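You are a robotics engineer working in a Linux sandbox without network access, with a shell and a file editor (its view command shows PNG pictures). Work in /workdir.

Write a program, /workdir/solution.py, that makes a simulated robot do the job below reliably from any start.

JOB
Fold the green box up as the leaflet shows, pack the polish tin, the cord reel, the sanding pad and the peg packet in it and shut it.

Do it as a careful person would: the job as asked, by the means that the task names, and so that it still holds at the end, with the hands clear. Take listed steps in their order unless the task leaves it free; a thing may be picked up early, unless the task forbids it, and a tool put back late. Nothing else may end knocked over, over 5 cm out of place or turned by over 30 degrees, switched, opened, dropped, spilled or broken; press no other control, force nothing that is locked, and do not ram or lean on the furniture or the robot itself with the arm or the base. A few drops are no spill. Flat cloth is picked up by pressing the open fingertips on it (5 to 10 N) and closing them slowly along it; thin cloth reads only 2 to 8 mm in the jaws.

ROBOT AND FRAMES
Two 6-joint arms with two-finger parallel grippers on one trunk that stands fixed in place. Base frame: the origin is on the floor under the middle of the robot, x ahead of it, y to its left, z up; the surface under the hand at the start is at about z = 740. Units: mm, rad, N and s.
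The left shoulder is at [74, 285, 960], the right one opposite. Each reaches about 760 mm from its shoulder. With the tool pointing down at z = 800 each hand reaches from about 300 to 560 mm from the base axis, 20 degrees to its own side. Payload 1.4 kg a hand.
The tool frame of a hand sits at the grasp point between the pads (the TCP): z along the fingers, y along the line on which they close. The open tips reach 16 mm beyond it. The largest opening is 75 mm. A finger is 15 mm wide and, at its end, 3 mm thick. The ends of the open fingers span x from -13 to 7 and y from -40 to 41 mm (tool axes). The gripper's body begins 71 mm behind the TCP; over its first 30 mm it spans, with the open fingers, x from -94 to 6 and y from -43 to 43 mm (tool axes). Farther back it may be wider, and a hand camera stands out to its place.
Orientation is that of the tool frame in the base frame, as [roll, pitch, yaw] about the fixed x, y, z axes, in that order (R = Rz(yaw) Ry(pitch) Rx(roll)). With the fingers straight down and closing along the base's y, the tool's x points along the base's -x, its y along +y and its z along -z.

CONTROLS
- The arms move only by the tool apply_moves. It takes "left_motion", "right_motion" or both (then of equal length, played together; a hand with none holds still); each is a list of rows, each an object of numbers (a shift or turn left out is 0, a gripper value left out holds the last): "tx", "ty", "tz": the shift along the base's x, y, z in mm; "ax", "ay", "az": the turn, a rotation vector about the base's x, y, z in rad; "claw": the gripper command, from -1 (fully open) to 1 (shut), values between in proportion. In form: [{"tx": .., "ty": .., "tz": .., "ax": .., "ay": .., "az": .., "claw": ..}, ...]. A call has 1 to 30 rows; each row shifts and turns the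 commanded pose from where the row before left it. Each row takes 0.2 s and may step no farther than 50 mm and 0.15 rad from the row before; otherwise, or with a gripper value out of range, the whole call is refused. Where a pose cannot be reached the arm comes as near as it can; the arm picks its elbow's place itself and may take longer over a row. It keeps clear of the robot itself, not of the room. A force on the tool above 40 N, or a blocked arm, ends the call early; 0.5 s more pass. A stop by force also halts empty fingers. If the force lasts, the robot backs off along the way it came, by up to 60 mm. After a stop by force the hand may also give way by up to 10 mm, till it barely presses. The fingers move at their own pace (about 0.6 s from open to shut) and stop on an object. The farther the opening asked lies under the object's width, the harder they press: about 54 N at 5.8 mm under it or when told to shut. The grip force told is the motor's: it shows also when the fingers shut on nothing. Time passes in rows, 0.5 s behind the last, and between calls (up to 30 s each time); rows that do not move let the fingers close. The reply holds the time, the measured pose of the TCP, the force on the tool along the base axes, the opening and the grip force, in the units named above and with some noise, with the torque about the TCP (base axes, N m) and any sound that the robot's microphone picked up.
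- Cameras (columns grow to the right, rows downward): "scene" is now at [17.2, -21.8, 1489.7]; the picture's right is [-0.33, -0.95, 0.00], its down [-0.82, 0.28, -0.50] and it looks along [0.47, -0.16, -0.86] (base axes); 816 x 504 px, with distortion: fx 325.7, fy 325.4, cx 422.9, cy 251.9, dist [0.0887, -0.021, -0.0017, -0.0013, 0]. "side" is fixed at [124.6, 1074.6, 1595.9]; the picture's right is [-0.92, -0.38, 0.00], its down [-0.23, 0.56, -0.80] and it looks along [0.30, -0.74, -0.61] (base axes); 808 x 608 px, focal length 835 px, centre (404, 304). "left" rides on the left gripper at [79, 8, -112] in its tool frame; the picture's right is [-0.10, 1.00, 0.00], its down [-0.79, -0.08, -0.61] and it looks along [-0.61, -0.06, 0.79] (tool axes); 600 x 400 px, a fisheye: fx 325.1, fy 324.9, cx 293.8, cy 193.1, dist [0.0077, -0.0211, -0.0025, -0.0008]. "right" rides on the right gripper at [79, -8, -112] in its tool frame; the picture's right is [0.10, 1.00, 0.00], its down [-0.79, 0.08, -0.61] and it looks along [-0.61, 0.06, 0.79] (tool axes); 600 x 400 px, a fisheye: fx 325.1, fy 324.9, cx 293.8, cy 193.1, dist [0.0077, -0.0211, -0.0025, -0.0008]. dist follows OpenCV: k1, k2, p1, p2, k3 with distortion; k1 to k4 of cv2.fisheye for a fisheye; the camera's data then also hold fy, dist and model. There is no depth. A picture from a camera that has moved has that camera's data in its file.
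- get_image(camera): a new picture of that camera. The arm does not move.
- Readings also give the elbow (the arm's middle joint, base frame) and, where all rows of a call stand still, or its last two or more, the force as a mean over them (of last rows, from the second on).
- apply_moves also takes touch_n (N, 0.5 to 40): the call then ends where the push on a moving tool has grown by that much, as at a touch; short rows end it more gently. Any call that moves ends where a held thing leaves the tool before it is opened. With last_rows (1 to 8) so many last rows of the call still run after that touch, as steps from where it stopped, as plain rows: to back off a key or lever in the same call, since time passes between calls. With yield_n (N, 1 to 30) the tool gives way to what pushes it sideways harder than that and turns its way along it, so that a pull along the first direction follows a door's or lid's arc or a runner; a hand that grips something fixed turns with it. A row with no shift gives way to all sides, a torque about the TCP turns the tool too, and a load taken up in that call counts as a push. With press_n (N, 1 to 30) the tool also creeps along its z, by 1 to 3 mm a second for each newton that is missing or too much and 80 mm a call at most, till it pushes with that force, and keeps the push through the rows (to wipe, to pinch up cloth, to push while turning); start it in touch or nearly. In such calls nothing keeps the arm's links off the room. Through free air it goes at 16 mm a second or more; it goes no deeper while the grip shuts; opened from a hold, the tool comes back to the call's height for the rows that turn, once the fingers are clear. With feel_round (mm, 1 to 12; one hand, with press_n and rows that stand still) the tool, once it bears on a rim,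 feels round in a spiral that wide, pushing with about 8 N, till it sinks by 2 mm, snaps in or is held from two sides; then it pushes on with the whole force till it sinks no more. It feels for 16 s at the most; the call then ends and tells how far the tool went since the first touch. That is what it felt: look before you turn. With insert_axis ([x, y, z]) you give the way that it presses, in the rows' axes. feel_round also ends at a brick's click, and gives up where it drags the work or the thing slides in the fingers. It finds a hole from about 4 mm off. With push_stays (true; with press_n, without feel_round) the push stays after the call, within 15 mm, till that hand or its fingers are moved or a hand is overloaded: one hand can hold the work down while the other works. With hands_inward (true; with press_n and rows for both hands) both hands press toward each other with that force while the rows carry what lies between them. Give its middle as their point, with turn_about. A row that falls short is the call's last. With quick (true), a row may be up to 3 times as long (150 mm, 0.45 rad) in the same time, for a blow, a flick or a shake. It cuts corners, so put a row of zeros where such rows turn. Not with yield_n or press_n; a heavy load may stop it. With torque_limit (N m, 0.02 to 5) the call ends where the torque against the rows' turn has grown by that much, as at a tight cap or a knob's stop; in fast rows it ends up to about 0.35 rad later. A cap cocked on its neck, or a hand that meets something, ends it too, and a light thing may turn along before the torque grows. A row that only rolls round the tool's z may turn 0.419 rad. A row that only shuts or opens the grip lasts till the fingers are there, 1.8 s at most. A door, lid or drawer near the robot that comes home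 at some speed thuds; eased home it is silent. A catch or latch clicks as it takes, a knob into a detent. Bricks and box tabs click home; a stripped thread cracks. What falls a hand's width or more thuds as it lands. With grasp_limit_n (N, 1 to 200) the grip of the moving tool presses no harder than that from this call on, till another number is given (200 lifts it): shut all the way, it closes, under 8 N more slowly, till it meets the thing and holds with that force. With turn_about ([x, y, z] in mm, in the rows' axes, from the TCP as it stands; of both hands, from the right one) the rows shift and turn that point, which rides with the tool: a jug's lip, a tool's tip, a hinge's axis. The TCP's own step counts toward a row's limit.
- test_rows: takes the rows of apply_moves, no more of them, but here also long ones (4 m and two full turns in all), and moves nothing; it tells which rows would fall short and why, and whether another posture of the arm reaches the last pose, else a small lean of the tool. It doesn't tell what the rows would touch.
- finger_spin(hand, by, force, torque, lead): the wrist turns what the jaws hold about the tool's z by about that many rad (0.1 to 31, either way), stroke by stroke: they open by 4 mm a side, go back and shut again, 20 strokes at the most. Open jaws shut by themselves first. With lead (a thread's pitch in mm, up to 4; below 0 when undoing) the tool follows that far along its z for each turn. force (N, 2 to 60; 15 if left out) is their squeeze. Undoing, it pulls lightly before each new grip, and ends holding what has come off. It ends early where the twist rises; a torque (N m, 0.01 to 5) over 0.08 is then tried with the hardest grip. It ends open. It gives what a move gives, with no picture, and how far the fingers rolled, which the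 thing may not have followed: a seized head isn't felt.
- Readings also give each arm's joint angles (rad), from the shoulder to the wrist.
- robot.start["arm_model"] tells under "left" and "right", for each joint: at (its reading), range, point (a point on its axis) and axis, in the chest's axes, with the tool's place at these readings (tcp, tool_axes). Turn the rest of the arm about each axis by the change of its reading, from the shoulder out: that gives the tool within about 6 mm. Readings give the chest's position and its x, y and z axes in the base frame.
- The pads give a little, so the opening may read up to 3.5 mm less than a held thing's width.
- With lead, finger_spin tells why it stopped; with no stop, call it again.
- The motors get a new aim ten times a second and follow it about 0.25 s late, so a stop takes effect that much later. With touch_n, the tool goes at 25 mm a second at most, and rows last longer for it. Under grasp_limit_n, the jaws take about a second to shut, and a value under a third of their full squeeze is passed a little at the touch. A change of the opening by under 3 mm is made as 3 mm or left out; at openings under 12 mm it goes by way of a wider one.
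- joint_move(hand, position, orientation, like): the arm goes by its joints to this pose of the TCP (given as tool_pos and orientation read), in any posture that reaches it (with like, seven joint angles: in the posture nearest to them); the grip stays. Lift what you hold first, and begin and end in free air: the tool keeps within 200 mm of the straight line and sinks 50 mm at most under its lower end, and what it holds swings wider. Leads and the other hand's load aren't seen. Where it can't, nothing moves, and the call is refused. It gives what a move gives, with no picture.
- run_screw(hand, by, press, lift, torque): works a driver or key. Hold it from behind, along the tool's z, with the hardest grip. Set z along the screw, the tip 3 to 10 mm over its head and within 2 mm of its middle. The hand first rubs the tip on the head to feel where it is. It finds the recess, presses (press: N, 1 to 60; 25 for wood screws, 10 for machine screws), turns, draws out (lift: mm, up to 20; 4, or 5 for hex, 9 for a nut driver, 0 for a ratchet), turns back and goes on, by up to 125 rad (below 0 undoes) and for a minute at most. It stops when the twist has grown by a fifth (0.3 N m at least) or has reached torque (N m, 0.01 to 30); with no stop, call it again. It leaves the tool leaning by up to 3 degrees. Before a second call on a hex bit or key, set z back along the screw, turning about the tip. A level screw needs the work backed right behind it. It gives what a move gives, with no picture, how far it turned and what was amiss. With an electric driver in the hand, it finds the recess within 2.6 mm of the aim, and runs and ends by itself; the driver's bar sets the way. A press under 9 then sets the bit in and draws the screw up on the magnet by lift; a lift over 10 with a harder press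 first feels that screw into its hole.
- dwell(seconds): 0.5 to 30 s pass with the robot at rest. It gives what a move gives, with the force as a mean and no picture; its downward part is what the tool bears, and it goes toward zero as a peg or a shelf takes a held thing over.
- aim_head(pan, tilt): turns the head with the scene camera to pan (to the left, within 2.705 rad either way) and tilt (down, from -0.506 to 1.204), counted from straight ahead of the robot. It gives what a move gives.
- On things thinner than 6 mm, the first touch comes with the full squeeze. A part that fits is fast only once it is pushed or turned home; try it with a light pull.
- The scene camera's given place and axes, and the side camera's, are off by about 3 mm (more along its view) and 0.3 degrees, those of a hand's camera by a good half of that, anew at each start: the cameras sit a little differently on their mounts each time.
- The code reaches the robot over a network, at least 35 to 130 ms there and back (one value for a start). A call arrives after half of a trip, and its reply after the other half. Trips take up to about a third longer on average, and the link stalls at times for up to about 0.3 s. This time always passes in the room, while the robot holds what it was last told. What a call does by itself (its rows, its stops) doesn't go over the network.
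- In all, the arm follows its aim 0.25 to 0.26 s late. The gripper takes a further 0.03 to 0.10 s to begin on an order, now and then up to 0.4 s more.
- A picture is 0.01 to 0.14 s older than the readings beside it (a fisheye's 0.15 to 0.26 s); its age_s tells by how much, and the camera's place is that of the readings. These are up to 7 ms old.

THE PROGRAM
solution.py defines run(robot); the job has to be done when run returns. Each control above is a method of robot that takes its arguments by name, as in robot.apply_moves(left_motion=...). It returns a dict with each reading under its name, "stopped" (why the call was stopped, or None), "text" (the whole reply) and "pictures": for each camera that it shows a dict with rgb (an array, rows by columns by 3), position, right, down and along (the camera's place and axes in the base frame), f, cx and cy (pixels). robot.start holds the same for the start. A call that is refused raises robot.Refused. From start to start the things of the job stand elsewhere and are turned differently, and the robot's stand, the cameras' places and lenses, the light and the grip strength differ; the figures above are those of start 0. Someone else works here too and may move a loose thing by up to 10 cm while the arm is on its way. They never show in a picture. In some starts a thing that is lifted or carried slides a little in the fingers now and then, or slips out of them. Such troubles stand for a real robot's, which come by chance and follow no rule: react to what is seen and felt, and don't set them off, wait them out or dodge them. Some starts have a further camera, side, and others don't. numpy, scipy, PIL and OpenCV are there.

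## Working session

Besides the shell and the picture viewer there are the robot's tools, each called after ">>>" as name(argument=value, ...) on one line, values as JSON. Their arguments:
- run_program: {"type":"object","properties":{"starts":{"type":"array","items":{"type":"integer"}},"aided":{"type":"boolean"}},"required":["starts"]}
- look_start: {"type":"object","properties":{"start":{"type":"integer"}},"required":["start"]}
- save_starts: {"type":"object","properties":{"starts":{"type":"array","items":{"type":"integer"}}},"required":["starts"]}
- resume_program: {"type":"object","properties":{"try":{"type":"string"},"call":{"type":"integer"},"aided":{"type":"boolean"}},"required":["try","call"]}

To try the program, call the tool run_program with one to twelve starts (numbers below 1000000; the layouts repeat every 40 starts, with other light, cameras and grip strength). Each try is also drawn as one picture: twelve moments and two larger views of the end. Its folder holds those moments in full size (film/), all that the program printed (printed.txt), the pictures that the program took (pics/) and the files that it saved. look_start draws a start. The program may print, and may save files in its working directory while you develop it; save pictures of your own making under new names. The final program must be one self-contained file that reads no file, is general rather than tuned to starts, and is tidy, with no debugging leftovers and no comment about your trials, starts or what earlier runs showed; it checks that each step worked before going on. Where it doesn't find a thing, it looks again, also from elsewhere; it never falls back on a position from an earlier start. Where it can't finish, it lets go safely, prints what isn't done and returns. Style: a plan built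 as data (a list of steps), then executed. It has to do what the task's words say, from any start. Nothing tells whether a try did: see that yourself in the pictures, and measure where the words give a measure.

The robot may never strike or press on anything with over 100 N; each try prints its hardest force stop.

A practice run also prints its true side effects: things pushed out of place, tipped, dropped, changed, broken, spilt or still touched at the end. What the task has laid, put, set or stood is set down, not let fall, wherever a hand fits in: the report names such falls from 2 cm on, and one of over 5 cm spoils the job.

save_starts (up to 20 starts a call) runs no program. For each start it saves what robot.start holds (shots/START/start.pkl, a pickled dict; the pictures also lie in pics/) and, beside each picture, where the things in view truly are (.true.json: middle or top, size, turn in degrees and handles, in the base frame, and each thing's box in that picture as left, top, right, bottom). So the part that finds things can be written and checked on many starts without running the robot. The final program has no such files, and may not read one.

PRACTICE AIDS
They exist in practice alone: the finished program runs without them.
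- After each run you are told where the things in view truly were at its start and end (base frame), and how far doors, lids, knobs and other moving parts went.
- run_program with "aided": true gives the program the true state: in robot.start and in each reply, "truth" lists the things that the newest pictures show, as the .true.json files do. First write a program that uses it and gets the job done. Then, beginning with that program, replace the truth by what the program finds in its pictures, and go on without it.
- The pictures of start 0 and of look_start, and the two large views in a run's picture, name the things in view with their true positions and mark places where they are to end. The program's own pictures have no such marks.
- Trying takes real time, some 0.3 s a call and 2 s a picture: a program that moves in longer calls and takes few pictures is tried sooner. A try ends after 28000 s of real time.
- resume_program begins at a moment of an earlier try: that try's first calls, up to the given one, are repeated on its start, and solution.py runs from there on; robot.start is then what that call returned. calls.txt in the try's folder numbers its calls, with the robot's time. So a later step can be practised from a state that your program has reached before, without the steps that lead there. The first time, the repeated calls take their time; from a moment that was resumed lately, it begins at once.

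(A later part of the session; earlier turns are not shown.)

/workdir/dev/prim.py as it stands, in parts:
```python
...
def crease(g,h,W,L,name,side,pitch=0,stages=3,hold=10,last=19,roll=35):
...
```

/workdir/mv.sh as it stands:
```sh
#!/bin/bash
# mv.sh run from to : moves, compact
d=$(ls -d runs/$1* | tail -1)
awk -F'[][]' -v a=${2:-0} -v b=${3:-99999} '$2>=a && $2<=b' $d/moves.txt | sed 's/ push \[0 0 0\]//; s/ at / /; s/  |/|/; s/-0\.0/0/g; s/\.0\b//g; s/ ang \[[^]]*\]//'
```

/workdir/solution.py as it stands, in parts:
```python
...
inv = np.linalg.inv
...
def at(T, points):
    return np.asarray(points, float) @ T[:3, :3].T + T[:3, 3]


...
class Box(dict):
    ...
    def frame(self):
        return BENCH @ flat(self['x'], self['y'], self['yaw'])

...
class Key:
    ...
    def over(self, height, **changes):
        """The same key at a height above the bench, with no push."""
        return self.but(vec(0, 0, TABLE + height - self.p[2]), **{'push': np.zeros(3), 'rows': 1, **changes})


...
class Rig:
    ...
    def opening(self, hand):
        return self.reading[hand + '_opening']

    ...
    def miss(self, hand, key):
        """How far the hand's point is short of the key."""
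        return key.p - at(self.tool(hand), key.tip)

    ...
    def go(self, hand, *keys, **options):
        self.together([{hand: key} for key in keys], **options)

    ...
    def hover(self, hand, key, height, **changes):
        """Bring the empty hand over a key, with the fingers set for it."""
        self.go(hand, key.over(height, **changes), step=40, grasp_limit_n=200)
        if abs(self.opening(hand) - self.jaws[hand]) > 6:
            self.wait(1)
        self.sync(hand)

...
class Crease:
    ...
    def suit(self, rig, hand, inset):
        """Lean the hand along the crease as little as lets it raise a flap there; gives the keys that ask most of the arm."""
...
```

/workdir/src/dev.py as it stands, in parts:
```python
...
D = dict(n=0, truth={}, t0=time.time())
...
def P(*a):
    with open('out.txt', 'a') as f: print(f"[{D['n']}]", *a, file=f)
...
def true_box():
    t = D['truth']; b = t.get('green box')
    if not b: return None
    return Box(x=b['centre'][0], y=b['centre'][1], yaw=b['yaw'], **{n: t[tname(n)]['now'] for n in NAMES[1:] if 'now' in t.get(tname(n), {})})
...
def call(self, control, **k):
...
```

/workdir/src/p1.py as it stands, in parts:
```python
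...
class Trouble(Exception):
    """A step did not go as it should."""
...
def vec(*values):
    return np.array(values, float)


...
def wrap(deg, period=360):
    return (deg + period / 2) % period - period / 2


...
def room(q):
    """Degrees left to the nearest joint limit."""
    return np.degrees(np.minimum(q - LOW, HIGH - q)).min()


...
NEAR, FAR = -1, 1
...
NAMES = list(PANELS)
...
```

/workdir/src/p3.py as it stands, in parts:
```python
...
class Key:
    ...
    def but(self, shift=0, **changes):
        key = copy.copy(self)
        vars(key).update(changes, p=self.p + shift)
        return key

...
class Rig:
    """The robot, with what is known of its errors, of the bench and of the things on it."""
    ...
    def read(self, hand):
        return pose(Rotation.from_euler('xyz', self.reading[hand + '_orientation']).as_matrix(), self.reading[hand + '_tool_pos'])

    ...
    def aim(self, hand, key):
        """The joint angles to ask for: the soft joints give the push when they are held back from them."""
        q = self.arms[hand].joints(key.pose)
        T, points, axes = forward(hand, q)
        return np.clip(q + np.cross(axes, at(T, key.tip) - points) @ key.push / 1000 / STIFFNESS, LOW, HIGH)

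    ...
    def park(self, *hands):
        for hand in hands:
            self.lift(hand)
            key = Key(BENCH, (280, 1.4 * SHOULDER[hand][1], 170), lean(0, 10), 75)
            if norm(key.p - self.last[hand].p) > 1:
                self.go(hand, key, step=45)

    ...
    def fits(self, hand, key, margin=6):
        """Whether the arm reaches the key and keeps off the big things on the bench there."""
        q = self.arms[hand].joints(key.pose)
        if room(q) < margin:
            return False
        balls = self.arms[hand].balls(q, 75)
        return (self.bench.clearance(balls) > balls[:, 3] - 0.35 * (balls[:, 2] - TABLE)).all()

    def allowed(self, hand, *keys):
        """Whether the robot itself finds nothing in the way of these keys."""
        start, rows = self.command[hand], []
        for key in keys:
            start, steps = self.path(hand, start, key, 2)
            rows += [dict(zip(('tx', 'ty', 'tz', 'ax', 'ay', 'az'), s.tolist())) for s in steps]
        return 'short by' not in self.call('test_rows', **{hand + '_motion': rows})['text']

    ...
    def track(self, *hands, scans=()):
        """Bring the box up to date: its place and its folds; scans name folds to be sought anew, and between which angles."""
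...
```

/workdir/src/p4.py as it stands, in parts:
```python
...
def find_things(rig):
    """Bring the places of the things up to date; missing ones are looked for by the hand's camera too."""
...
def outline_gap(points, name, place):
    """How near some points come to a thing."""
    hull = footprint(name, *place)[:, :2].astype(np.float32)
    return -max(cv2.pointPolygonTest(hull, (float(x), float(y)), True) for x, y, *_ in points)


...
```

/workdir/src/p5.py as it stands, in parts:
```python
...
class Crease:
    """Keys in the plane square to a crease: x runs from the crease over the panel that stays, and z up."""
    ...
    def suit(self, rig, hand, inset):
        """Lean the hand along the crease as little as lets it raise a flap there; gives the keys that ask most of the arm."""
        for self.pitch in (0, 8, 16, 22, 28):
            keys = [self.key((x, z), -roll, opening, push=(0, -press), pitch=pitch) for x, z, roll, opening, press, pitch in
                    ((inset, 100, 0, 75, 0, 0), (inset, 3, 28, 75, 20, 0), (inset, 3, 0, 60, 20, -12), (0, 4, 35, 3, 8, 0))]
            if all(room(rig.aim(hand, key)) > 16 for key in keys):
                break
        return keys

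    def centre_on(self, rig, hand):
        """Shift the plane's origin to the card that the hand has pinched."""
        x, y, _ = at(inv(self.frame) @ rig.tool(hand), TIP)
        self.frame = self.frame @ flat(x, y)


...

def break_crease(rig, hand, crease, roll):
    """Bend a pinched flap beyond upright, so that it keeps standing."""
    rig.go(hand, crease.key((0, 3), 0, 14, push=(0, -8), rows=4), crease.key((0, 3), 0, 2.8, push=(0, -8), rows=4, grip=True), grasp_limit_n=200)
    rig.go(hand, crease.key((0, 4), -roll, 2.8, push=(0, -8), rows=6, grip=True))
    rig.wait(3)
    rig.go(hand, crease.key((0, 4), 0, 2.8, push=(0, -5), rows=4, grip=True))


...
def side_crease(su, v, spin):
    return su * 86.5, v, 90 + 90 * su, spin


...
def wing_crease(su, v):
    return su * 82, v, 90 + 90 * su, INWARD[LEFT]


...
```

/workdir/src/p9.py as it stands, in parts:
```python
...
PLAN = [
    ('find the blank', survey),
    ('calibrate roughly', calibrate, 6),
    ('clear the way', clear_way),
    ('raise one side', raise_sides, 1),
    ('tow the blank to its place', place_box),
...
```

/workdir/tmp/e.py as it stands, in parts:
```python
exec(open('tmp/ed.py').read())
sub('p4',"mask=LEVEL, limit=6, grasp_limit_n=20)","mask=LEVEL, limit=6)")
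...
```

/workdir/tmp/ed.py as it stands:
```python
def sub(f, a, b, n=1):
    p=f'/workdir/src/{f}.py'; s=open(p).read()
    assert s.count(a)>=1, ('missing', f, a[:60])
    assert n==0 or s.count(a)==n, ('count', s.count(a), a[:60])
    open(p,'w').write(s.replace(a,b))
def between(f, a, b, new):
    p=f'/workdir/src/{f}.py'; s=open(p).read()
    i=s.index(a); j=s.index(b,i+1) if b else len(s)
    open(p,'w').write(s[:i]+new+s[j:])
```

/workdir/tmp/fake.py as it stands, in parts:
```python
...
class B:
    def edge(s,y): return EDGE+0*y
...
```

View /workdir/start0/pics/000_side.png

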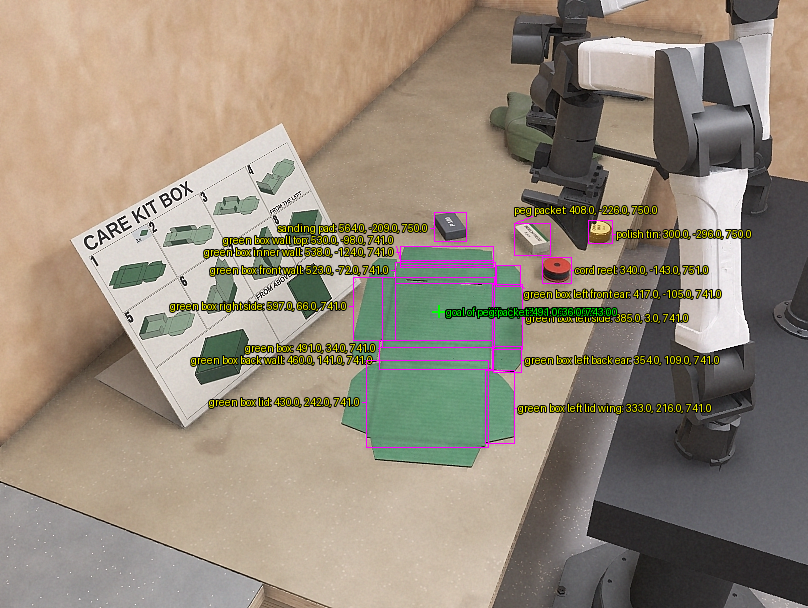

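```bash
cd /workdir && ls runs/082_start5/s0*; sed -n 1,40p runs/082_start5/out.txt | cut -c1-170; ./mv.sh 082_start5/ 70 112 2>/dev/null | cut -c1-170; awk -F'[][]' '$2>=70 && $2<=110' runs/082_start5/moves.txt | cut -c1-190; sed -n 60,75p runs/082_start5/calls.txt | cut -c1-200
```

```text
runs/082_start5/s00_0.txt
runs/082_start5/s01_6.txt
runs/082_start5/s02_50.txt
runs/082_start5/s03_99.txt
[0] === 0 find the blank t=0 real=0
[6]   edge (np.float64(192.0), np.float64(1.3877787807814457e-17)) at 301,270,-10 err -2.1,-4.1,0.5 
[6] === 1 calibrate roughly t=8 real=13
[8]   track  at 301,270,-10 err -2.2,-4.1,0.4  sh=0.75
[50]   track  at 301,270,-10 err -6.9,-2.2,0.5  sh=0.75
[50]   cal 13 [0.9 -0.0 6.1 3.2 0.6 10.6 9.5 -8.0 3.9 -0.7 -0.7 0.4 -2.1 1.0 -0.9] [2.0 -0.5 -0.2 9.8 -9.0 -3.1 2.8 1.0 -4.7 -1.2 -1.3 1.5 -0.9 0.2 1.4] [-4.0 2.2 1.6 -0.
[50] === 2 clear the way t=66 real=121
[51]   spot cord reel scene [330.0 -96.0 0.0] err [-8.0 -3.0 0.0]
[51]   set_aside peg packet
[55]   spot peg packet right [430.0 -166.0 114.0] err [-4.0 -6.0 1.0]
[59]   spot peg packet right [430.0 -166.0 114.0] err [-4.0 -6.0 1.0]
[59]   carry peg packet 45
[66]   spot cord reel scene [330.0 -96.0 0.0] err [-8.0 -3.0 0.0]
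[66]   set_aside cord reel
[70]   spot cord reel right [332.0 -98.0 0.0] err [-6.0 -5.0 0.0]
[70]   carry cord reel 45
[77]   set_aside sanding pad
[81]   spot sanding pad right [280.0 6.0 159.0] err [-6.0 -3.0 -3.0]
[81]   carry sanding pad 45
[88]   spot sanding pad scene [564.0 -282.0 -6.0] err [-1.0 -5.0 -7.0]
[88]   set_aside polish tin
[92]   spot polish tin right [432.0 -80.0 0.0] err [-3.0 -3.0 0.0]
[92]   carry polish tin 45
[99]   spot sanding pad scene [562.0 -282.0 -6.0] err [-3.0 -5.0 -7.0]
[99] === 3 raise one side t=159 real=253
[104]   track l at 301,270,-10 err -5.9,-3.3,0.4  sh=0.74
[104]   pinch_up left 48 20
[148]   TROUBLE the flap has not come up
[159]   track  at 297,273,-10 err -6.0,-2.4,-0.1 fs=3 sh=0.74
[164]   track l at 297,273,-10 err -5.4,-3.3,-0.2  sh=0.74
[164]   pinch_up left 48 20
[218]   TROUBLE the flap has not come up
[229]   track  at 295,277,-11 err -5.5,-2.1,-0.1  sh=0.70
[234]   track l at 295,277,-11 err -5.0,-2.8,-0.3  sh=0.69
[234]   pinch_up left 48 20
[284]   TROUBLE the flap has not come up
[284] FAILED raise one side the flap has not come up
[71] R 6 at [98 -355 7] miss [-0.7 0.0 -0.9] ang [0.2 -0.1 -0.1] push [0 0 0] F [-1 0 2] lag 0 1 o 75.0 
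[72] R 6 at [98 -355 7] miss [0.0 1.0 0.4] ang [0.1 -0.1 0.2] push [0 0 0] F [0 1 0] lag 0 1 o 47.1 
[73] R 19 at [308 -560 45] miss [0.0 0.5 0.7] ang [-0.1 -0.2 -0.0] push [0 0 0] F [5 0 -3] lag 0 1 o 47.1 
[74] R 5 at [308 -560 7] miss [2.4 1.2 -1.7] ang [-0.1 0.5 0.0] push [0 0 -2] F [-2 0 4] lag 0 7 o 47.1 
[75] R 10 at [308 -560 110] miss [1.2 0.2 5.0] ang [-0.1 0.7 0.0] push [0 0 0] F [-5 -1 -1] lag 0 5 o 58.0 
[76] R 6 at [100 -681 170] miss [-0.2 0.6 0.9] ang [-0.1 0.4 -0.1] push [0 0 0] F [2 -1 1] lag 0 1 o 74.7 
[79] R 14 at [29 -261 75] miss [0.5 -0.6 -0.4] ang [0.2 0.3 0.4] push [0 0 0] F [-2 -4 1] lag 0 1 o 74.7 
[82] R 6 at [29 -261 7] miss [-1.0 0.1 -1.4] ang [0.1 -0.1 0.1] push [0 0 0] F [0 1 0] lag 0 2 o 74.7 
[83] R 6 at [29 -261 7] miss [-0.6 1.7 0.6] ang [-0.1 0.0 -0.2] push [0 0 0] F [0 0 0] lag 0 2 o 41.5 
[84] R 26 at [357 -491 45] miss [-0.1 1.2 0.8] ang [-0.1 -0.3 -0.5] push [0 0 0] F [8 1 -1] lag 0 1 o 41.5 
[85] R 5 at [357 -491 7] miss [2.7 0.2 -2.0] ang [-0.3 0.4 0.0] push [0 0 -2] F [5 1 1] lag 0 8 o 41.5 
[86] R 10 at [357 -491 110] miss [0.0 0.8 1.1] ang [0.0 0.2 0.2] push [0 0 0] F [-8 -2 -1] lag 0 1 o 52.7 
[87] R 8 at [100 -681 170] miss [-1.1 0.4 -1.5] ang [-0.1 0.2 0.0] push [0 0 0] F [3 -1 1] lag 0 2 o 72.5 
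[90] R 10 at [193 -320 75] miss [-0.3 -0.4 -2.1] ang [0.2 0.1 0.1] push [0 0 0] F [1 1 0] lag 0 2 o 72.5 
[93] R 6 at [193 -320 7] miss [-1.0 0.3 -1.5] ang [-0.1 -0.2 0.2] push [0 0 0] F [-3 -1 1] lag 0 2 o 72.5 
[94] R 6 at [193 -320 7] miss [0.1 0.3 0.0] ang [0.0 0.1 0.1] push [0 0 0] F [1 1 1] lag 0 0 o 50.2 
[95] R 20 at [364 -626 45] miss [0.5 2.6 1.8] ang [-0.2 0.2 0.0] push [0 0 0] F [-10 0 0] lag 0 3 o 50.2 
[96] R 5 at [364 -626 7] miss [2.3 0.8 -2.5] ang [-0.2 0.4 0.0] push [0 0 -2] F [0 -1 3] lag 0 9 o 50.2 
[97] R 10 at [364 -626 110] miss [0.4 -2.5 0.6] ang [0.0 -0.0 0.1] push [0 0 0] F [-9 1 -2] lag 0 3 o 61.1 
[98] R 7 at [100 -681 170] miss [-2.4 -2.5 0.8] ang [-0.1 0.2 0.1] push [0 0 0] F [3 -2 2] lag 0 4 o 73.2 
[101] L 12 at [66 0 100] miss [-0.5 0.7 -1.5] ang [-0.2 -0.1 -0.2] push [0 0 0] F [0 0 0] lag 0 2 o 75.0  | 301,270,-10
[105] L 1 at [66 0 75] miss [0.7 0.3 -0.7] ang [-0.3 0.2 -0.1] push [0 0 0] F [-1 1 0] lag 0 1 o 75.0  | 301,270,-10
[107] L 9 at [66 0 3] miss [-1.8 -1.9 3.3] ang [0.4 -0.3 0.0] push [0 0 -18] F [0 1 15] lag 1 35 o 75.0  | 301,270,-10
[109] L 3 at [66 0 3] miss [-2.7 -1.7 3.2] ang [0.4 0.0 0.0] push [0 0 -18] F [2 1 13] lag 2 37 o 62.3  | 303,270,-10
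60 78.8 s apply_moves
61 83.4 s apply_moves
62 86.4 s apply_moves
63 88.0 s apply_moves
64 90.5 s apply_moves
65 92.1 s apply_moves
66 92.2 s get_image
67 93.9 s test_rows
68 96.5 s apply_moves
69 97.6 s dwell
70 97.6 s get_image
71 99.5 s apply_moves
72 103.0 s apply_moves
73 107.6 s apply_moves
74 109.2 s apply_moves
75 111.8 s apply_moves
```

```bash
cd /workdir && ls; ls dev tmp | head -120 | tr '\n' ' '; nproc; python3 -c "import mujoco" 2>&1 | tail -1
```

```text
__pycache__
dev
lg.sh
mk.sh
mv.sh
pics
runs
shots
sm.sh
solution.py
src
start0
tmp
dev: cal8.py crop.py e1.py e10.py e11.py e12.py e13.py e14.py e15.py e16.py e17.py e18.py e19.py e2.py e20.py e21.py e22.py e23.py e24.py e25.py e26.py e27.py e28.py e29.py e3.py e30.py e31.py e32.py e33.py e34.py e35.py e36.py e37.py e38.py e39.py e4.py e40.py e41.py e5.py e6.py e7.py e8.py e9.py lib0.py lib1.py mk.sh mont.py o.sh prim.py rig.py vis0.py  tmp: 004_start48.pkl 004_start8.pkl a.png avg.png b.png cal.py cal2.py cal3.py cal4.py cal5.py col.py ds.py e.py ed.py edge.py ev.py fake.py ik1.py ikd.py items.pkl lay.py lay0.png lay1.png lib.py m.png m_scene0.png m_scene1.png m_side0.png m_side1.png poses.pkl pr.py q.py r1.py rect.py sag.py sag2.py sag3.py sc.py stiff.py t.py t1.py t2.py t3.py t4.py t5.py t6.py t7.py 2
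```

```bash
cd /workdir && cat > mk.sh <<'E'
#!/bin/bash
# mk.sh "DEV dict" [run-prefix step]...   |  mk.sh final
cd /workdir; cat src/p[1-9].py > solution.py
if [ "$1" != final ]; then echo "DEV = dict($1)" >> solution.py; cat src/dev.py >> solution.py; fi
[ -n "$EXP" ] && cat dev/$EXP.py >> solution.py
shift; [ -n "$1" ] && echo "STATES = []" >> solution.py
while [ -n "$1" ]; do f=$(ls runs/$1/s$(printf %02d $2)_*.txt); echo "STATES.append('$(cat $f)')" >> solution.py; echo $f; shift; shift; done
python3 -m py_compile solution.py
E
cat > dev/x1.py <<'E'

def peek(rig, name):
    p = rig.call('get_image', camera='left')
    return true_box()[name], true_box()
def pinch_up(rig, hand, crease, length, inset):
    name = 'far side' if at(inv(rig.box.frame), crease.frame[:3, 3])[0] > 0 else 'near side'
    def key(roll, opening, press=18, x=inset, side=0, **more):
        return crease.key((x, 3), -roll, opening, push=(side, -press), **more)
    def st():
        a, t = peek(rig, name)
        m = rig.miss(hand, rig.last[hand]) @ crease.frame[:3, :3]
        return f"o{rig.opening(hand):.1f} g{rig.reading[hand + '_gripper_force']:.0f} m{m[0]:.1f},{m[2]:.1f} A{a:.1f} |"
    crease.suit(rig, hand, inset)
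    for dip, limit, press, pitch in ((-2.5, 7, 18, 0), (-2.5, 12, 25, 0), (-7, 12, 25, 0), (-7, 7, 18, 0), (2, 12, 25, 0), (-2.5, 12, 25, 15), (-2.5, 12, 25, -15), (-2.5, 20, 30, 0)):
        out = []
        k = lambda roll, o, p=press, **m: key(roll, o, p, pitch=pitch, **m)
        rig.hover(hand, k(dip, 75), 20)
        rig.go(hand, k(dip, 75).over(8), k(dip, 75, 0, rows=2), k(dip, 75, rows=3))
        out.append(st())
        rig.go(hand, k(dip, 66, rows=5, grip=True), grasp_limit_n=limit)
        out.append(st())
        for roll in (0, 2, 4, 7):
            if roll > dip:
                rig.go(hand, k(roll, rig.opening(hand), rows=2, grip=True), retries=0)
                out.append(f'r{roll} ' + st())
        P(dip, limit, press, pitch, *out)
        rig.go(hand, k(7, 75, rows=5), k(0, 75, 0, rows=3), k(0, 75).over(15), grasp_limit_n=200)
        P('   rest', st())
    raise SystemExit
E
sed -i 's/raise SystemExit/raise Trouble("end")/' dev/x1.py
EXP=x1 ./mk.sh "cheat=1,only=1" 082_start5 3
```

```text
runs/082_start5/s03_99.txt
```

>>> resume_program(try="082_start5", call=99, aided=true)

```text
start 5: the program ran to its end; ended at 267 s after 122 calls; force stops 2, the hardest at 40 N; side effects: none; picture: runs/083_start5/film.png
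truly, at the start (base frame, mm): green box middle [301.0, 270.0, 741.0], turned -10.0 degrees; polish tin middle [435.0, -77.0, 750.0], turned 142.0 degrees; green box inside top [301.0, 272.0, 743.0], turned -10.0 degrees; cord reel middle [338.0, -93.0, 751.0], turned -70.0 degrees; sanding pad middle [286.0, 9.0, 750.0], turned -18.0 degrees; peg packet middle [385.0, -195.0, 750.0], turned 112.0 degrees; green box front wall middle [282.0, 161.0, 741.0], turned to -0.0 degrees (shut 90.0, open 0.0); green box right side middle [410.0, 251.0, 741.0], turned to 0.0 degrees (shut 90.0, open 0.0); green box wall top middle [278.0, 134.0, 741.0], turned to -0.0 degrees (shut 90.0, open 0.0); green box right front ear middle [391.0, 141.0, 741.0], turned to -0.0 degrees (shut 90.0, open 0.0); green box inner wall middle [273.0, 107.0, 741.0], turned to 0.0 degrees (shut 90.0, open 0.0); green box left side middle [192.0, 289.0, 741.0], turned to 0.0 degrees (shut 90.0, open 0.0); green box back wall middle [320.0, 379.0, 741.0], turned to -0.0 degrees (shut 90.0, open 0.0); green box left front ear middle [173.0, 178.0, 741.0], turned to -0.0 degrees (shut 90.0, open 0.0); green box right back ear middle [428.0, 360.0, 741.0], turned to 0.0 degrees (shut 90.0, open 0.0); green box left back ear middle [211.0, 397.0, 741.0], turned to 0.0 degrees (shut 90.0, open 0.0)
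truly, at the end (base frame, mm): green box middle [297.0, 268.0, 741.0], turned -11.0 degrees; polish tin middle [549.0, -409.0, 750.0], turned 142.0 degrees; green box inside top [297.0, 270.0, 743.0], turned -11.0 degrees; cord reel middle [507.0, -333.0, 751.0], turned -70.0 degrees; sanding pad middle [565.0, -277.0, 750.0], turned 1.0 degrees; peg packet middle [429.0, -272.0, 750.0], turned 179.0 degrees; green box right side middle [405.0, 247.0, 742.0], turned to 0.1 degrees (shut 90.0, open 0.0); green box right back ear middle [427.0, 355.0, 742.0], turned to 1.0 degrees (shut 90.0, open 0.0); green box right front ear middle [383.0, 137.0, 742.0], turned to 0.6 degrees (shut 90.0, open 0.0); green box front wall middle [275.0, 160.0, 742.0], turned to 0.2 degrees (shut 90.0, open 0.0); green box back wall middle [318.0, 377.0, 742.0], turned to 0.0 degrees (shut 90.0, open 0.0); green box wall top middle [270.0, 133.0, 742.0], turned to -0.0 degrees (shut 90.0, open 0.0); green box inner wall middle [265.0, 107.0, 742.0], turned to -0.0 degrees (shut 90.0, open 0.0); green box left side middle [188.0, 290.0, 742.0], turned to 0.1 degrees (shut 90.0, open 0.0); green box right lid wing middle [438.0, 464.0, 742.0], turned to 0.1 degrees (shut 90.0, open 0.0); green work shorts middle [402.0, -514.0, 768.0], its own corners (two of the hem, then the upper outer ends) [[459.0, -460.0, 741.0], [440.0, -609.0, 741.0], [394.0, -549.0, 764.0], [337.0, -376.0, 742.0]], the middle of its top edge [405.0, -435.0, 766.0], 22% lying open
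truly, parts that move: green box front wall turns from 90 (shut) to 0 (open) degrees: -0 at the start, -0 to 0.6 on the way, 0.2 at the end; green box right side turns from 90 (shut) to 0 (open) degrees: 0 at the start, -0.1 to 12.9 on the way, 0.1 at the end; green box wall top turns from 90 (shut) to 0 (open) degrees: -0 at the start, -0 to -0 on the way, -0 at the end; green box right front ear turns from 90 (shut) to 0 (open) degrees: -0 at the start, -0 to 0.7 on the way, 0.6 at the end; green box inner wall turns from 90 (shut) to 0 (open) degrees: 0 at the start, 0 to 0 on the way, -0 at the end; green box left side turns from 90 (shut) to 0 (open) degrees: 0 at the start, 0 to 0.1 on the way, 0.1 at the end; green box back wall turns from 90 (shut) to 0 (open) degrees: -0 at the start, -0 to 0.2 on the way, 0 at the end; green box left front ear turns from 90 (shut) to 0 (open) degrees: -0 at the start, -0 to -0 on the way, -0 at the end
```

```bash
cd /workdir && d=$(ls -d runs/* | tail -1); echo $d; cat $d/out.txt | cut -c1-330
```

```text
runs/083_start5
[99] === 3 raise one side t=159 real=0
[103]   track l at 301,270,-10 err -5.9,-3.3,0.4  sh=0.75
[116] -2.5 7 18 0 o74.7 g0 m-2.6,2.3 A0.0 | o56.4 g6 m4.2,3.2 A0.6 | r0 o56.1 g5 m8.7,3.5 A4.2 | r2 o56.1 g4 m8.3,3.0 A7.1 | r4 o53.0 g7 m8.3,3.3 A8.9 | r7 o53.0 g5 m8.2,3.1 A12.6 |
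[118]    rest o75.0 g0 m-6.1,3.9 A0.1 |
[131] -2.5 12 25 0 o74.7 g0 m0.8,4.7 A0.1 | o61.4 g8 m3.1,4.5 A0.6 | r0 o61.1 g8 m2.6,5.0 A4.3 | r2 o58.3 g7 m3.5,5.2 A6.3 | r4 o56.1 g11 m4.9,5.3 A9.1 | r7 o55.8 g10 m5.3,4.9 A12.9 |
[133]    rest o75.0 g0 m-5.3,6.1 A0.1 |
[146] -7 12 25 0 o74.4 g0 m0.8,-1.3 A0.1 | o38.8 g9 m16.5,3.8 A-0.0 | r0 o10.5 g0 m12.3,5.9 A0.0 | r2 o0.0 g25 m20.2,5.3 A0.0 | r4 o0.0 g24 m24.8,4.8 A0.0 | r7 o0.0 g25 m24.5,4.8 A0.0 |
[148]    rest o75.0 g0 m-0.5,1.2 A0.1 |
[161] -7 7 18 0 o74.4 g0 m1.3,-2.6 A0.1 | o29.8 g12 m13.0,2.5 A-0.0 | r0 o7.4 g0 m20.7,3.9 A-0.0 | r2 o0.0 g0 m27.1,3.3 A-0.0 | r4 o0.0 g0 m28.0,3.3 A-0.0 | r7 o0.0 g0 m23.4,3.0 A-0.0 |
[163]    rest o75.0 g0 m-2.9,3.0 A0.0 |
[172] 2 12 25 0 o74.7 g0 m-3.0,4.4 A0.1 | o49.6 g0 m-9.1,3.9 A-0.1 | r4 o13.9 g1 m-18.4,4.0 A0.1 | r7 o0.0 g0 m-9.7,5.1 A0.1 |
[174]    rest o74.7 g0 m-2.8,1.7 A0.1 |
[178]   TEXT stopped in row 5 (left hand): the force on the tool passed its limit at 40 N (the readings are from after the stop)
[188] -2.5 12 25 15 o74.4 g0 m0.2,1.4 A0.1 | o38.4 g13 m-0.5,2.2 A0.0 | r0 o22.6 g4 m4.4,3.1 A0.0 | r2 o0.0 g6 m1.4,4.0 A0.0 | r4 o0.0 g5 m10.2,3.8 A0.0 | r7 o0.0 g5 m9.2,4.3 A0.0 |
[190]    rest o75.0 g0 m-4.1,5.7 A0.0 |
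[203] -2.5 12 25 -15 o74.7 g0 m-0.3,4.2 A0.0 | o50.2 g12 m-0.8,4.4 A0.5 | r0 o49.9 g12 m4.8,4.8 A4.2 | r2 o49.9 g11 m4.3,5.1 A6.0 | r4 o49.9 g11 m4.2,5.0 A8.4 | r7 o49.6 g9 m3.8,4.6 A11.4 |
[205]    rest o75.0 g0 m1.1,0.4 A0.2 |
[207]   TEXT stopped in row 5 (left hand): the force on the tool passed its limit at 40 N (the readings are from after the stop)
[219] -2.5 20 30 0 o74.7 g0 m-1.8,4.8 A0.2 | o57.4 g16 m-1.0,5.1 A0.3 | r0 o57.0 g17 m1.5,5.3 A3.8 | r2 o56.7 g16 m1.5,5.4 A6.7 | r4 o56.7 g16 m1.0,5.4 A9.5 | r7 o56.4 g17 m0.1,5.8 A12.7 |
[221]    rest o74.7 g0 m-3.0,1.7 A0.1 |
[221]   TROUBLE end
[221] FAILED raise one side end
```

```bash
cd /workdir && cat > dev/x1.py <<'E'

def peek(rig, name):
    p = rig.call('get_image', camera='left')
    return true_box()[name], true_box()
def pinch_up(rig, hand, crease, length, inset):
    name = 'far side' if at(inv(rig.box.frame), crease.frame[:3, 3])[0] > 0 else 'near side'
    def key(roll, opening, press=18, x=inset, side=0, **more):
        return crease.key((x, 3), -roll, opening, push=(side, -press), **more)
    def st():
        a, t = peek(rig, name)
        o = rig.opening(hand)
        m = rig.miss(hand, key(0, o)) @ crease.frame[:3, :3]
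        return f"o{rig.opening(hand):.1f} g{rig.reading[hand + '_gripper_force']:.0f} m{m[0]:.1f},{m[2]:.1f} A{a:.1f} |"
    crease.suit(rig, hand, inset)
    T = [(-6, 9, 20, 4, 4), (-4.5, 9, 20, 4, 4), (-3, 9, 20, 4, 4), (-1.5, 9, 20, 4, 4), (0, 9, 20, 4, 4), (-4.5, 9, 20, 0, 4), (-1.5, 9, 20, 0, 4), (-3, 9, 20, 3, 28), (-3, 9, 20, 3, 28)]
    for dip, limit, press, side, top in T:
        out = []
        k = lambda roll, o, p=press, **m: key(roll, o, p, **m)
        if top < 10 or true_box()[name] < 5:
            rig.track(hand); crease = Crease(rig.box, *side_crease(FAR, 0, wrap(crease.spin + 180) ))
            crease.suit(rig, hand, inset)
            rig.hover(hand, k(dip, 75), 20)
            rig.go(hand, k(dip, 75).over(8), k(dip, 75, 0, rows=2), k(dip, 75, rows=3))
        out.append(st())
        rig.go(hand, k(dip, 66, rows=5, grip=True, side=side), grasp_limit_n=limit)
        out.append(st())
        for roll in (4,) if top < 10 else (7, 14, 21, 28):
            rig.go(hand, k(roll, rig.opening(hand), rows=3, grip=True, side=side), retries=1)
            out.append(f'r{roll} ' + st())
        P(dip, limit, press, side, *out)
        if top < 10:
            rig.go(hand, k(4, 75, rows=5), k(0, 75, 0, rows=3), k(0, 75).over(75), grasp_limit_n=200)
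        else:
            rig.go(hand, k(28, 75, 12, rows=3), k(dip, 75, 12), k(dip, 75), grasp_limit_n=200)
            P('   rest', st())
    raise Trouble('end')
E
EXP=x1 ./mk.sh "cheat=1,only=1" 082_start5 3
```

```text
runs/082_start5/s03_99.txt
```

>>> resume_program(try="082_start5", call=99, aided=true)

```text
start 5: the program ran to its end; ended at 258 s after 108 calls; force stops 0; side effects: kit box is still touched; picture: runs/084_start5/film.png
truly, at the start (base frame, mm): green box middle [301.0, 270.0, 741.0], turned -10.0 degrees; polish tin middle [435.0, -77.0, 750.0], turned 142.0 degrees; green box inside top [301.0, 272.0, 743.0], turned -10.0 degrees; cord reel middle [338.0, -93.0, 751.0], turned -70.0 degrees; sanding pad middle [286.0, 9.0, 750.0], turned -18.0 degrees; peg packet middle [385.0, -195.0, 750.0], turned 112.0 degrees; green box front wall middle [282.0, 161.0, 741.0], turned to -0.0 degrees (shut 90.0, open 0.0); green box right side middle [410.0, 251.0, 741.0], turned to 0.0 degrees (shut 90.0, open 0.0); green box wall top middle [278.0, 134.0, 741.0], turned to -0.0 degrees (shut 90.0, open 0.0); green box right front ear middle [391.0, 141.0, 741.0], turned to -0.0 degrees (shut 90.0, open 0.0); green box inner wall middle [273.0, 107.0, 741.0], turned to 0.0 degrees (shut 90.0, open 0.0); green box left side middle [192.0, 289.0, 741.0], turned to 0.0 degrees (shut 90.0, open 0.0); green box back wall middle [320.0, 379.0, 741.0], turned to -0.0 degrees (shut 90.0, open 0.0); green box left front ear middle [173.0, 178.0, 741.0], turned to -0.0 degrees (shut 90.0, open 0.0); green box right back ear middle [428.0, 360.0, 741.0], turned to 0.0 degrees (shut 90.0, open 0.0); green box left back ear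 middle [211.0, 397.0, 741.0], turned to 0.0 degrees (shut 90.0, open 0.0)
truly, at the end (base frame, mm): green box middle [299.0, 270.0, 741.0], turned -10.0 degrees; polish tin middle [549.0, -409.0, 750.0], turned 142.0 degrees; green box inside top [299.0, 272.0, 743.0], turned -10.0 degrees; cord reel middle [507.0, -333.0, 751.0], turned -70.0 degrees; sanding pad middle [565.0, -277.0, 750.0], turned 1.0 degrees; peg packet middle [429.0, -272.0, 750.0], turned 179.0 degrees; green box right side middle [408.0, 251.0, 743.0], turned to 3.2 degrees (shut 90.0, open 0.0); green box right back ear middle [427.0, 359.0, 743.0], turned to 0.4 degrees (shut 90.0, open 0.0); green box right front ear middle [388.0, 140.0, 743.0], turned to 0.3 degrees (shut 90.0, open 0.0); green box back wall middle [318.0, 379.0, 741.0], turned to 0.1 degrees (shut 90.0, open 0.0); green box front wall middle [280.0, 161.0, 742.0], turned to 0.2 degrees (shut 90.0, open 0.0); green box wall top middle [275.0, 134.0, 742.0], turned to -0.1 degrees (shut 90.0, open 0.0); green box inner wall middle [270.0, 107.0, 742.0], turned to -0.0 degrees (shut 90.0, open 0.0); box leaflet middle [611.0, 349.0, 873.0], turned -104.0 degrees; green box right lid wing middle [436.0, 468.0, 742.0], turned to 0.1 degrees (shut 90.0, open 0.0); green work shorts middle [402.0, -514.0, 768.0], its own corners (two of the hem, then the upper outer ends) [[459.0, -460.0, 741.0], [440.0, -609.0, 741.0], [394.0, -549.0, 764.0], [337.0, -376.0, 742.0]], the middle of its top edge [405.0, -435.0, 766.0], 22% lying open
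truly, parts that move: green box front wall turns from 90 (shut) to 0 (open) degrees: -0 at the start, -0 to 0.4 on the way, 0.2 at the end; green box right side turns from 90 (shut) to 0 (open) degrees: 0 at the start, 0 to 13.1 on the way, 3.2 at the end; green box wall top turns from 90 (shut) to 0 (open) degrees: -0 at the start, -0.1 to -0 on the way, -0.1 at the end; green box right front ear turns from 90 (shut) to 0 (open) degrees: -0 at the start, -0 to 0.3 on the way, 0.3 at the end; green box inner wall turns from 90 (shut) to 0 (open) degrees: 0 at the start, 0 to 0 on the way, -0 at the end; green box left side turns from 90 (shut) to 0 (open) degrees: 0 at the start, 0 to 0.1 on the way, 0.1 at the end; green box back wall turns from 90 (shut) to 0 (open) degrees: -0 at the start, -0 to 0.2 on the way, 0.1 at the end; green box left front ear turns from 90 (shut) to 0 (open) degrees: -0 at the start, -0 to 0.3 on the way, 0.3 at the end
```

```bash
cd /workdir && d=$(ls -d runs/* | tail -1); echo $d; cat $d/out.txt | grep -v track | cut -c1-330
```

```text
runs/084_start5
[99] === 3 raise one side t=159 real=0
[112] -6 9 20 4 o74.4 g0 m3.2,-0.1 A0.0 | o44.6 g12 m19.5,4.7 A-0.0 | r4 o44.6 g10 m17.0,4.8 A11.3 |
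[122] -4.5 9 20 4 o74.7 g0 m2.3,1.0 A0.1 | o53.9 g5 m11.1,4.3 A0.1 | r4 o45.6 g14 m12.7,4.5 A9.4 |
[132] -3 9 20 4 o74.7 g0 m0.2,-1.2 A0.2 | o63.9 g10 m0.6,-0.1 A0.2 | r4 o63.5 g8 m-1.5,-0.2 A9.4 |
[142] -1.5 9 20 4 o72.8 g0 m1.4,-1.0 A0.1 | o64.2 g13 m-1.4,-0.0 A0.6 | r4 o63.9 g12 m-3.4,-0.2 A8.1 |
[152] 0 9 20 4 o74.4 g0 m-0.9,-1.1 A0.3 | o66.7 g11 m-5.1,-0.4 A1.4 | r4 o66.7 g10 m-6.0,-0.3 A6.7 |
[162] -4.5 9 20 0 o74.1 g0 m-0.4,-3.7 A0.5 | o54.2 g5 m14.0,-0.9 A0.4 | r4 o51.8 g10 m11.6,-0.2 A9.8 |
[172] -1.5 9 20 0 o74.7 g0 m-1.1,3.8 A0.1 | o62.3 g6 m2.2,3.6 A1.4 | r4 o35.3 g0 m8.5,3.4 A0.6 |
[188] -3 9 20 3 o74.4 g0 m-2.2,-2.1 A0.6 | o62.3 g10 m2.2,0.1 A0.7 | r7 o61.7 g7 m-0.4,-0.2 A12.3 | r14 o49.3 g0 m-1.1,-0.7 A0.1 | r21 o20.8 g0 m-2.7,1.9 A0.1 | r28 o0.0 g42 m-3.2,1.7 A0.2 |
[190]    rest o74.4 g0 m10.4,-0.8 A0.2 |
[192]   LOST at 301,270,-10 err -11.9,-1.3,0.2 
[205] -3 9 20 3 o74.4 g0 m-0.8,2.8 A0.2 | o56.7 g14 m4.1,3.5 A0.4 | r7 o53.9 g7 m2.0,4.0 A13.1 | r14 o38.1 g0 m3.6,3.9 A3.1 | r21 o13.0 g0 m4.2,3.8 A3.1 | r28 o0.0 g46 m2.7,3.6 A3.1 |
[207]    rest o74.7 g0 m7.4,4.0 A3.2 |
[207]   TROUBLE end
[207] FAILED raise one side end
```

```bash
cd /workdir && python3 - <<'E'
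s=open('dev/x1.py').read()
a=s.index("    T = ["); b=s.index("\n",a)
s=s[:a]+"    T = [(-3, 14, 22, 3, 28), (-3, 19, 26, 3, 28), (-3, 25, 30, 4, 28), (-3, 25, 30, 4, 28)]"+s[b:]
s=s.replace("rig.track(hand); crease","rig.track(); crease").replace("(7, 14, 21, 28)","(5, 9, 13, 17, 22, 28)").replace("rows=3, grip=True, side=side), retries=1)","rows=2, grip=True, side=side), retries=1)")
s=s.replace("            out.append(f'r{roll} ' + st())\n","            out.append(f'r{roll} ' + st())\n            if rig.opening(hand) < 40: break\n")
s=s.replace("P('   rest', st())","P('   rest', st())\n            if true_box()[name] < 5: rig.go(hand, k(dip, 75, 0, rows=3), k(dip, 75).over(75))")
open('dev/x1.py','w').write(s)
E
EXP=x1 ./mk.sh "cheat=1,only=1" 082_start5 3
```

```text
runs/082_start5/s03_99.txt
```

>>> resume_program(try="082_start5", call=99, aided=true)

```text
start 5: the program ran to its end; ended at 190 s after 35 calls; force stops 0; side effects: none; picture: runs/085_start5/film.png
truly, at the start (base frame, mm): green box middle [301.0, 270.0, 741.0], turned -10.0 degrees; polish tin middle [435.0, -77.0, 750.0], turned 142.0 degrees; green box inside top [301.0, 272.0, 743.0], turned -10.0 degrees; cord reel middle [338.0, -93.0, 751.0], turned -70.0 degrees; sanding pad middle [286.0, 9.0, 750.0], turned -18.0 degrees; peg packet middle [385.0, -195.0, 750.0], turned 112.0 degrees; green box front wall middle [282.0, 161.0, 741.0], turned to -0.0 degrees (shut 90.0, open 0.0); green box right side middle [410.0, 251.0, 741.0], turned to 0.0 degrees (shut 90.0, open 0.0); green box wall top middle [278.0, 134.0, 741.0], turned to -0.0 degrees (shut 90.0, open 0.0); green box right front ear middle [391.0, 141.0, 741.0], turned to -0.0 degrees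 (shut 90.0, open 0.0); green box inner wall middle [273.0, 107.0, 741.0], turned to 0.0 degrees (shut 90.0, open 0.0); green box left side middle [192.0, 289.0, 741.0], turned to 0.0 degrees (shut 90.0, open 0.0); green box back wall middle [320.0, 379.0, 741.0], turned to -0.0 degrees (shut 90.0, open 0.0); green box left front ear middle [173.0, 178.0, 741.0], turned to -0.0 degrees (shut 90.0, open 0.0); green box right back ear middle [428.0, 360.0, 741.0], turned to 0.0 degrees (shut 90.0, open 0.0); green box left back ear middle [211.0, 397.0, 741.0], turned to 0.0 degrees (shut 90.0, open 0.0)
truly, at the end (base frame, mm): green box middle [300.0, 270.0, 741.0], turned -10.0 degrees; polish tin middle [549.0, -409.0, 750.0], turned 142.0 degrees; green box inside top [300.0, 272.0, 743.0], turned -10.0 degrees; cord reel middle [507.0, -333.0, 751.0], turned -70.0 degrees; sanding pad middle [565.0, -277.0, 750.0], turned 1.0 degrees; peg packet middle [429.0, -272.0, 750.0], turned 179.0 degrees; green box right side middle [409.0, 251.0, 746.0], turned to 11.5 degrees (shut 90.0, open 0.0); green box right back ear middle [428.0, 359.0, 746.0], turned to 0.0 degrees (shut 90.0, open 0.0); green box right front ear middle [389.0, 140.0, 746.0], turned to 0.0 degrees (shut 90.0, open 0.0); green box front wall middle [281.0, 161.0, 742.0], turned to 0.2 degrees (shut 90.0, open 0.0); green box back wall middle [319.0, 379.0, 741.0], turned to 0.0 degrees (shut 90.0, open 0.0); green box wall top middle [276.0, 134.0, 742.0], turned to -0.0 degrees (shut 90.0, open 0.0); green box inner wall middle [271.0, 107.0, 742.0], turned to -0.0 degrees (shut 90.0, open 0.0); green box left side middle [191.0, 289.0, 742.0], turned to 0.3 degrees (shut 90.0, open 0.0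); green box right lid wing middle [437.0, 468.0, 742.0], turned to 0.0 degrees (shut 90.0, open 0.0); green work shorts middle [402.0, -514.0, 768.0], its own corners (two of the hem, then the upper outer ends) [[459.0, -460.0, 741.0], [440.0, -609.0, 741.0], [394.0, -549.0, 764.0], [337.0, -376.0, 742.0]], the middle of its top edge [405.0, -435.0, 766.0], 22% lying open
truly, parts that move: green box front wall turns from 90 (shut) to 0 (open) degrees: -0 at the start, -0 to 0.2 on the way, 0.2 at the end; green box right side turns from 90 (shut) to 0 (open) degrees: 0 at the start, 0 to 29 on the way, 11.5 at the end; green box wall top turns from 90 (shut) to 0 (open) degrees: -0 at the start, -0 to -0 on the way, -0 at the end; green box right front ear turns from 90 (shut) to 0 (open) degrees: -0 at the start, -0 to -0 on the way, 0 at the end; green box inner wall turns from 90 (shut) to 0 (open) degrees: 0 at the start, 0 to 0 on the way, -0 at the end; green box left side turns from 90 (shut) to 0 (open) degrees: 0 at the start, 0 to 0.3 on the way, 0.3 at the end; green box back wall turns from 90 (shut) to 0 (open) degrees: -0 at the start, -0 to 0.1 on the way, 0 at the end; green box left front ear turns from 90 (shut) to 0 (open) degrees: -0 at the start, -0 to -0 on the way, -0 at the end
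```

```bash
cd /workdir && d=$(ls -d runs/* | tail -1); echo $d; cat $d/out.txt | grep -v track | cut -c1-400
```

```text
runs/085_start5
[99] === 3 raise one side t=159 real=0
[117] -3 14 22 3 o74.7 g0 m1.0,3.5 A0.0 | o61.4 g16 m2.4,4.9 A0.4 | r5 o61.1 g13 m1.1,5.0 A10.9 | r9 o60.5 g11 m0.4,4.6 A16.6 | r13 o58.9 g11 m1.1,4.9 A21.8 | r17 o34.7 g0 m2.1,4.6 A6.7 |
[119]    rest o74.7 g0 m9.0,4.1 A6.7 |
[133]   TEXT stopped in row 2 (left hand): the arm was blocked
[134]   TEXT stopped in row 1 (left hand): the held thing left the tool
[134]   TROUBLE stopped in row 1 (left hand): the held thing left the tool; the comman
[134] FAILED raise one side stopped in row 1 (left hand): the held thing left the tool; the commanded pose is now the measured one
```

```bash
cd /workdir && cp -r src tmp/src_082 && python3 - <<'E'
exec(open('tmp/ed.py').read())
between('p5','def pinch_up(','def break_crease(','''def pinch_up(rig, hand, crease, length, inset):
    """Raise a flat flap: one fingertip pins the card inside the crease, the other prises the flap up by its edge, bit by bit."""
    def key(roll, opening, press=22, side=0, x=inset, **more):
        return crease.key((x, 3), -roll, opening, push=(side, -press), **more)

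    wide, dip = min(75, length + inset + 8), -2
    crease.suit(rig, hand, inset)
    rig.hover(hand, key(dip, wide), 75)
    for top in (16, 22, 22, 22, 22, 22, 22):
        rig.go(hand, key(dip, wide).over(8), key(dip, wide, 0, rows=2), key(dip, wide, rows=3))
        rig.go(hand, key(dip, wide - 9, side=3, rows=5, grip=True), grasp_limit_n=16)
        span = rig.opening(hand)
        creep = rig.miss(hand, key(dip, span)) @ crease.frame[:3, 0]
        with suppress(Stopped):
            if span > length + 4:
                rig.go(hand, *[key(roll, span - 0.15 * roll, rows=2, grip=True) for roll in (*np.linspace(dip, top, 5)[1:], top)], retries=0)
            if 1.2 < rig.opening(hand) < 0.8 * length:
                rig.go(hand, key(0, 3, 12, x=0, rows=6, grip=True), key(0, 3, 8, x=0, rows=3, grip=True), grasp_limit_n=22, retries=0)
        if 1.2 < rig.opening(hand) < 8:
            return crease.centre_on(rig, hand)
        if span <= length + 4:
            dip += 1.5 if creep > 9 else -1.5
        loose = rig.last[hand].but(grip=False, opening=min(rig.opening(hand) + 12, wide), push=vec(0, 0, -8), rows=3)
        rig.go(hand, loose, loose.over(25, rows=2), key(dip, wide).over(40, rows=3), grasp_limit_n=200)
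    raise Trouble('the flap has not come up')


''')
sub('p5',"""((inset, 100, 0, 75, 0, 0), (inset, 3, 28, 75, 20, 0), (inset, 3, 0, 60, 20, -12), (0, 4, 35, 3, 8, 0))]""","""((inset, 100, 0, 75, 0), (inset, 3, 22, 75, 22), (inset, 3, 0, 75, 22), (0, 4, 35, 3, 8))]""")
sub('p5',"""push=(0, -press), pitch=pitch) for x, z, roll, opening, press, pitch in""","""push=(0, -press)) for x, z, roll, opening, press in""")
E
cat > dev/x2.py <<'E'

FL = [('inner wall', [(0, -141.4, 90)], 47, 21), ('far side', [side_crease(FAR, v, 0)[:3] for v in (0, 40, -40)], 48, 20), ('near side', [side_crease(NEAR, v, 0)[:3] for v in (0, 40, -40)], 48, 20),
      ('far wing', [wing_crease(FAR, 230)[:3]], 40, 24), ('near wing', [wing_crease(NEAR, 230)[:3]], 40, 24), ('tuck', [(0, 297.5, -90)], 40, 24)]
_go = Rig.go
def go(self, hand, *keys, **o):
    try: _go(self, hand, *keys, **o)
    finally:
        if D.get('flap') and (keys[-1].grip or keys[0].push[2] == -8):
            self.call('get_image', camera=hand); t = true_box(); n = D['flap']
            a = f"{t[n]:.0f}" if n != 'inner wall' else f"{t['wall top']:.0f}+{t[n]:.0f}"
            tag = 's' if o.get('grasp_limit_n') == 16 else 'F' if o.get('grasp_limit_n') == 22 else 'r' if keys[-1].grip else 'rest'
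            m = self.miss(hand, keys[-1].but(tip=vec(-3, np.sign(keys[-1].tip[1]) * self.opening(hand) / 2, 16))) @ D['cr'].frame[:3, 0]
            D['line'].append(f"({a})|" if tag == 'rest' else f"{tag}{self.opening(hand):.0f}" + (f"m{m:.0f}" if tag == 's' else f"/{a}"))
Rig.go = go
def flaps(rig):
    find_things(rig)
    for name, places, length, inset in FL:
        ch = []
        for hand, place, spin in product(HANDS, places, (-90, 90, 0)):
            if (spin == 0) != (abs(place[2]) == 90): continue
            c = Crease(rig.box, *place, spin); keys = c.suit(rig, hand, inset); x, y, _ = at(c.frame, (-length - 14, 0, 0))
            ease = min(room(rig.aim(hand, k)) for k in keys)
            if ease > 8 and x > rig.bench.edge(y) and x > 270 and all(rig.fits(hand, k, 0) for k in keys) and all(outline_gap([(x, y)], n, p) > 25 for n, p in rig.things.items()):
                ch.append((min(ease, 16) - 0.3 * c.pitch, hand, place, spin, keys))
        for _, hand, place, spin, keys in sorted(ch, key=lambda c: -c[0])[:2]:
            rig.park(*HANDS)
            if not rig.allowed(hand, *keys): continue
            rig.go(hand, keys[0].but(rows=3), step=40); rig.track(hand)
            c = D['cr'] = Crease(rig.box, *place, spin); D['flap'], D['line'] = name, []; t0 = rig.reading['time']
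            try: pinch_up(rig, hand, c, length, inset); ok = 'OK'
            except Trouble as e: ok = 'BAD ' + str(e)[:20]
            D['flap'] = None
            P('FLAP', name, hand[0], c.pitch, ok, f"{rig.reading['time'] - t0:.0f}s", *D['line'])
            rig.go(hand, c.key((0, 3), 0, 40, push=(0, -3), rows=4), c.key((0, 75), 0, 40), grasp_limit_n=200)
            rig.park(hand); rig.call('get_image', camera='scene'); t = true_box(); rig.box = t.but({n: 0 for n in NAMES[1:] if abs(t[n]) < 3})
            break
PLAN[2:] = [('flaps', flaps)]
E
EXP=x2 ./mk.sh "cheat=1"
```

```text
(no output)
```

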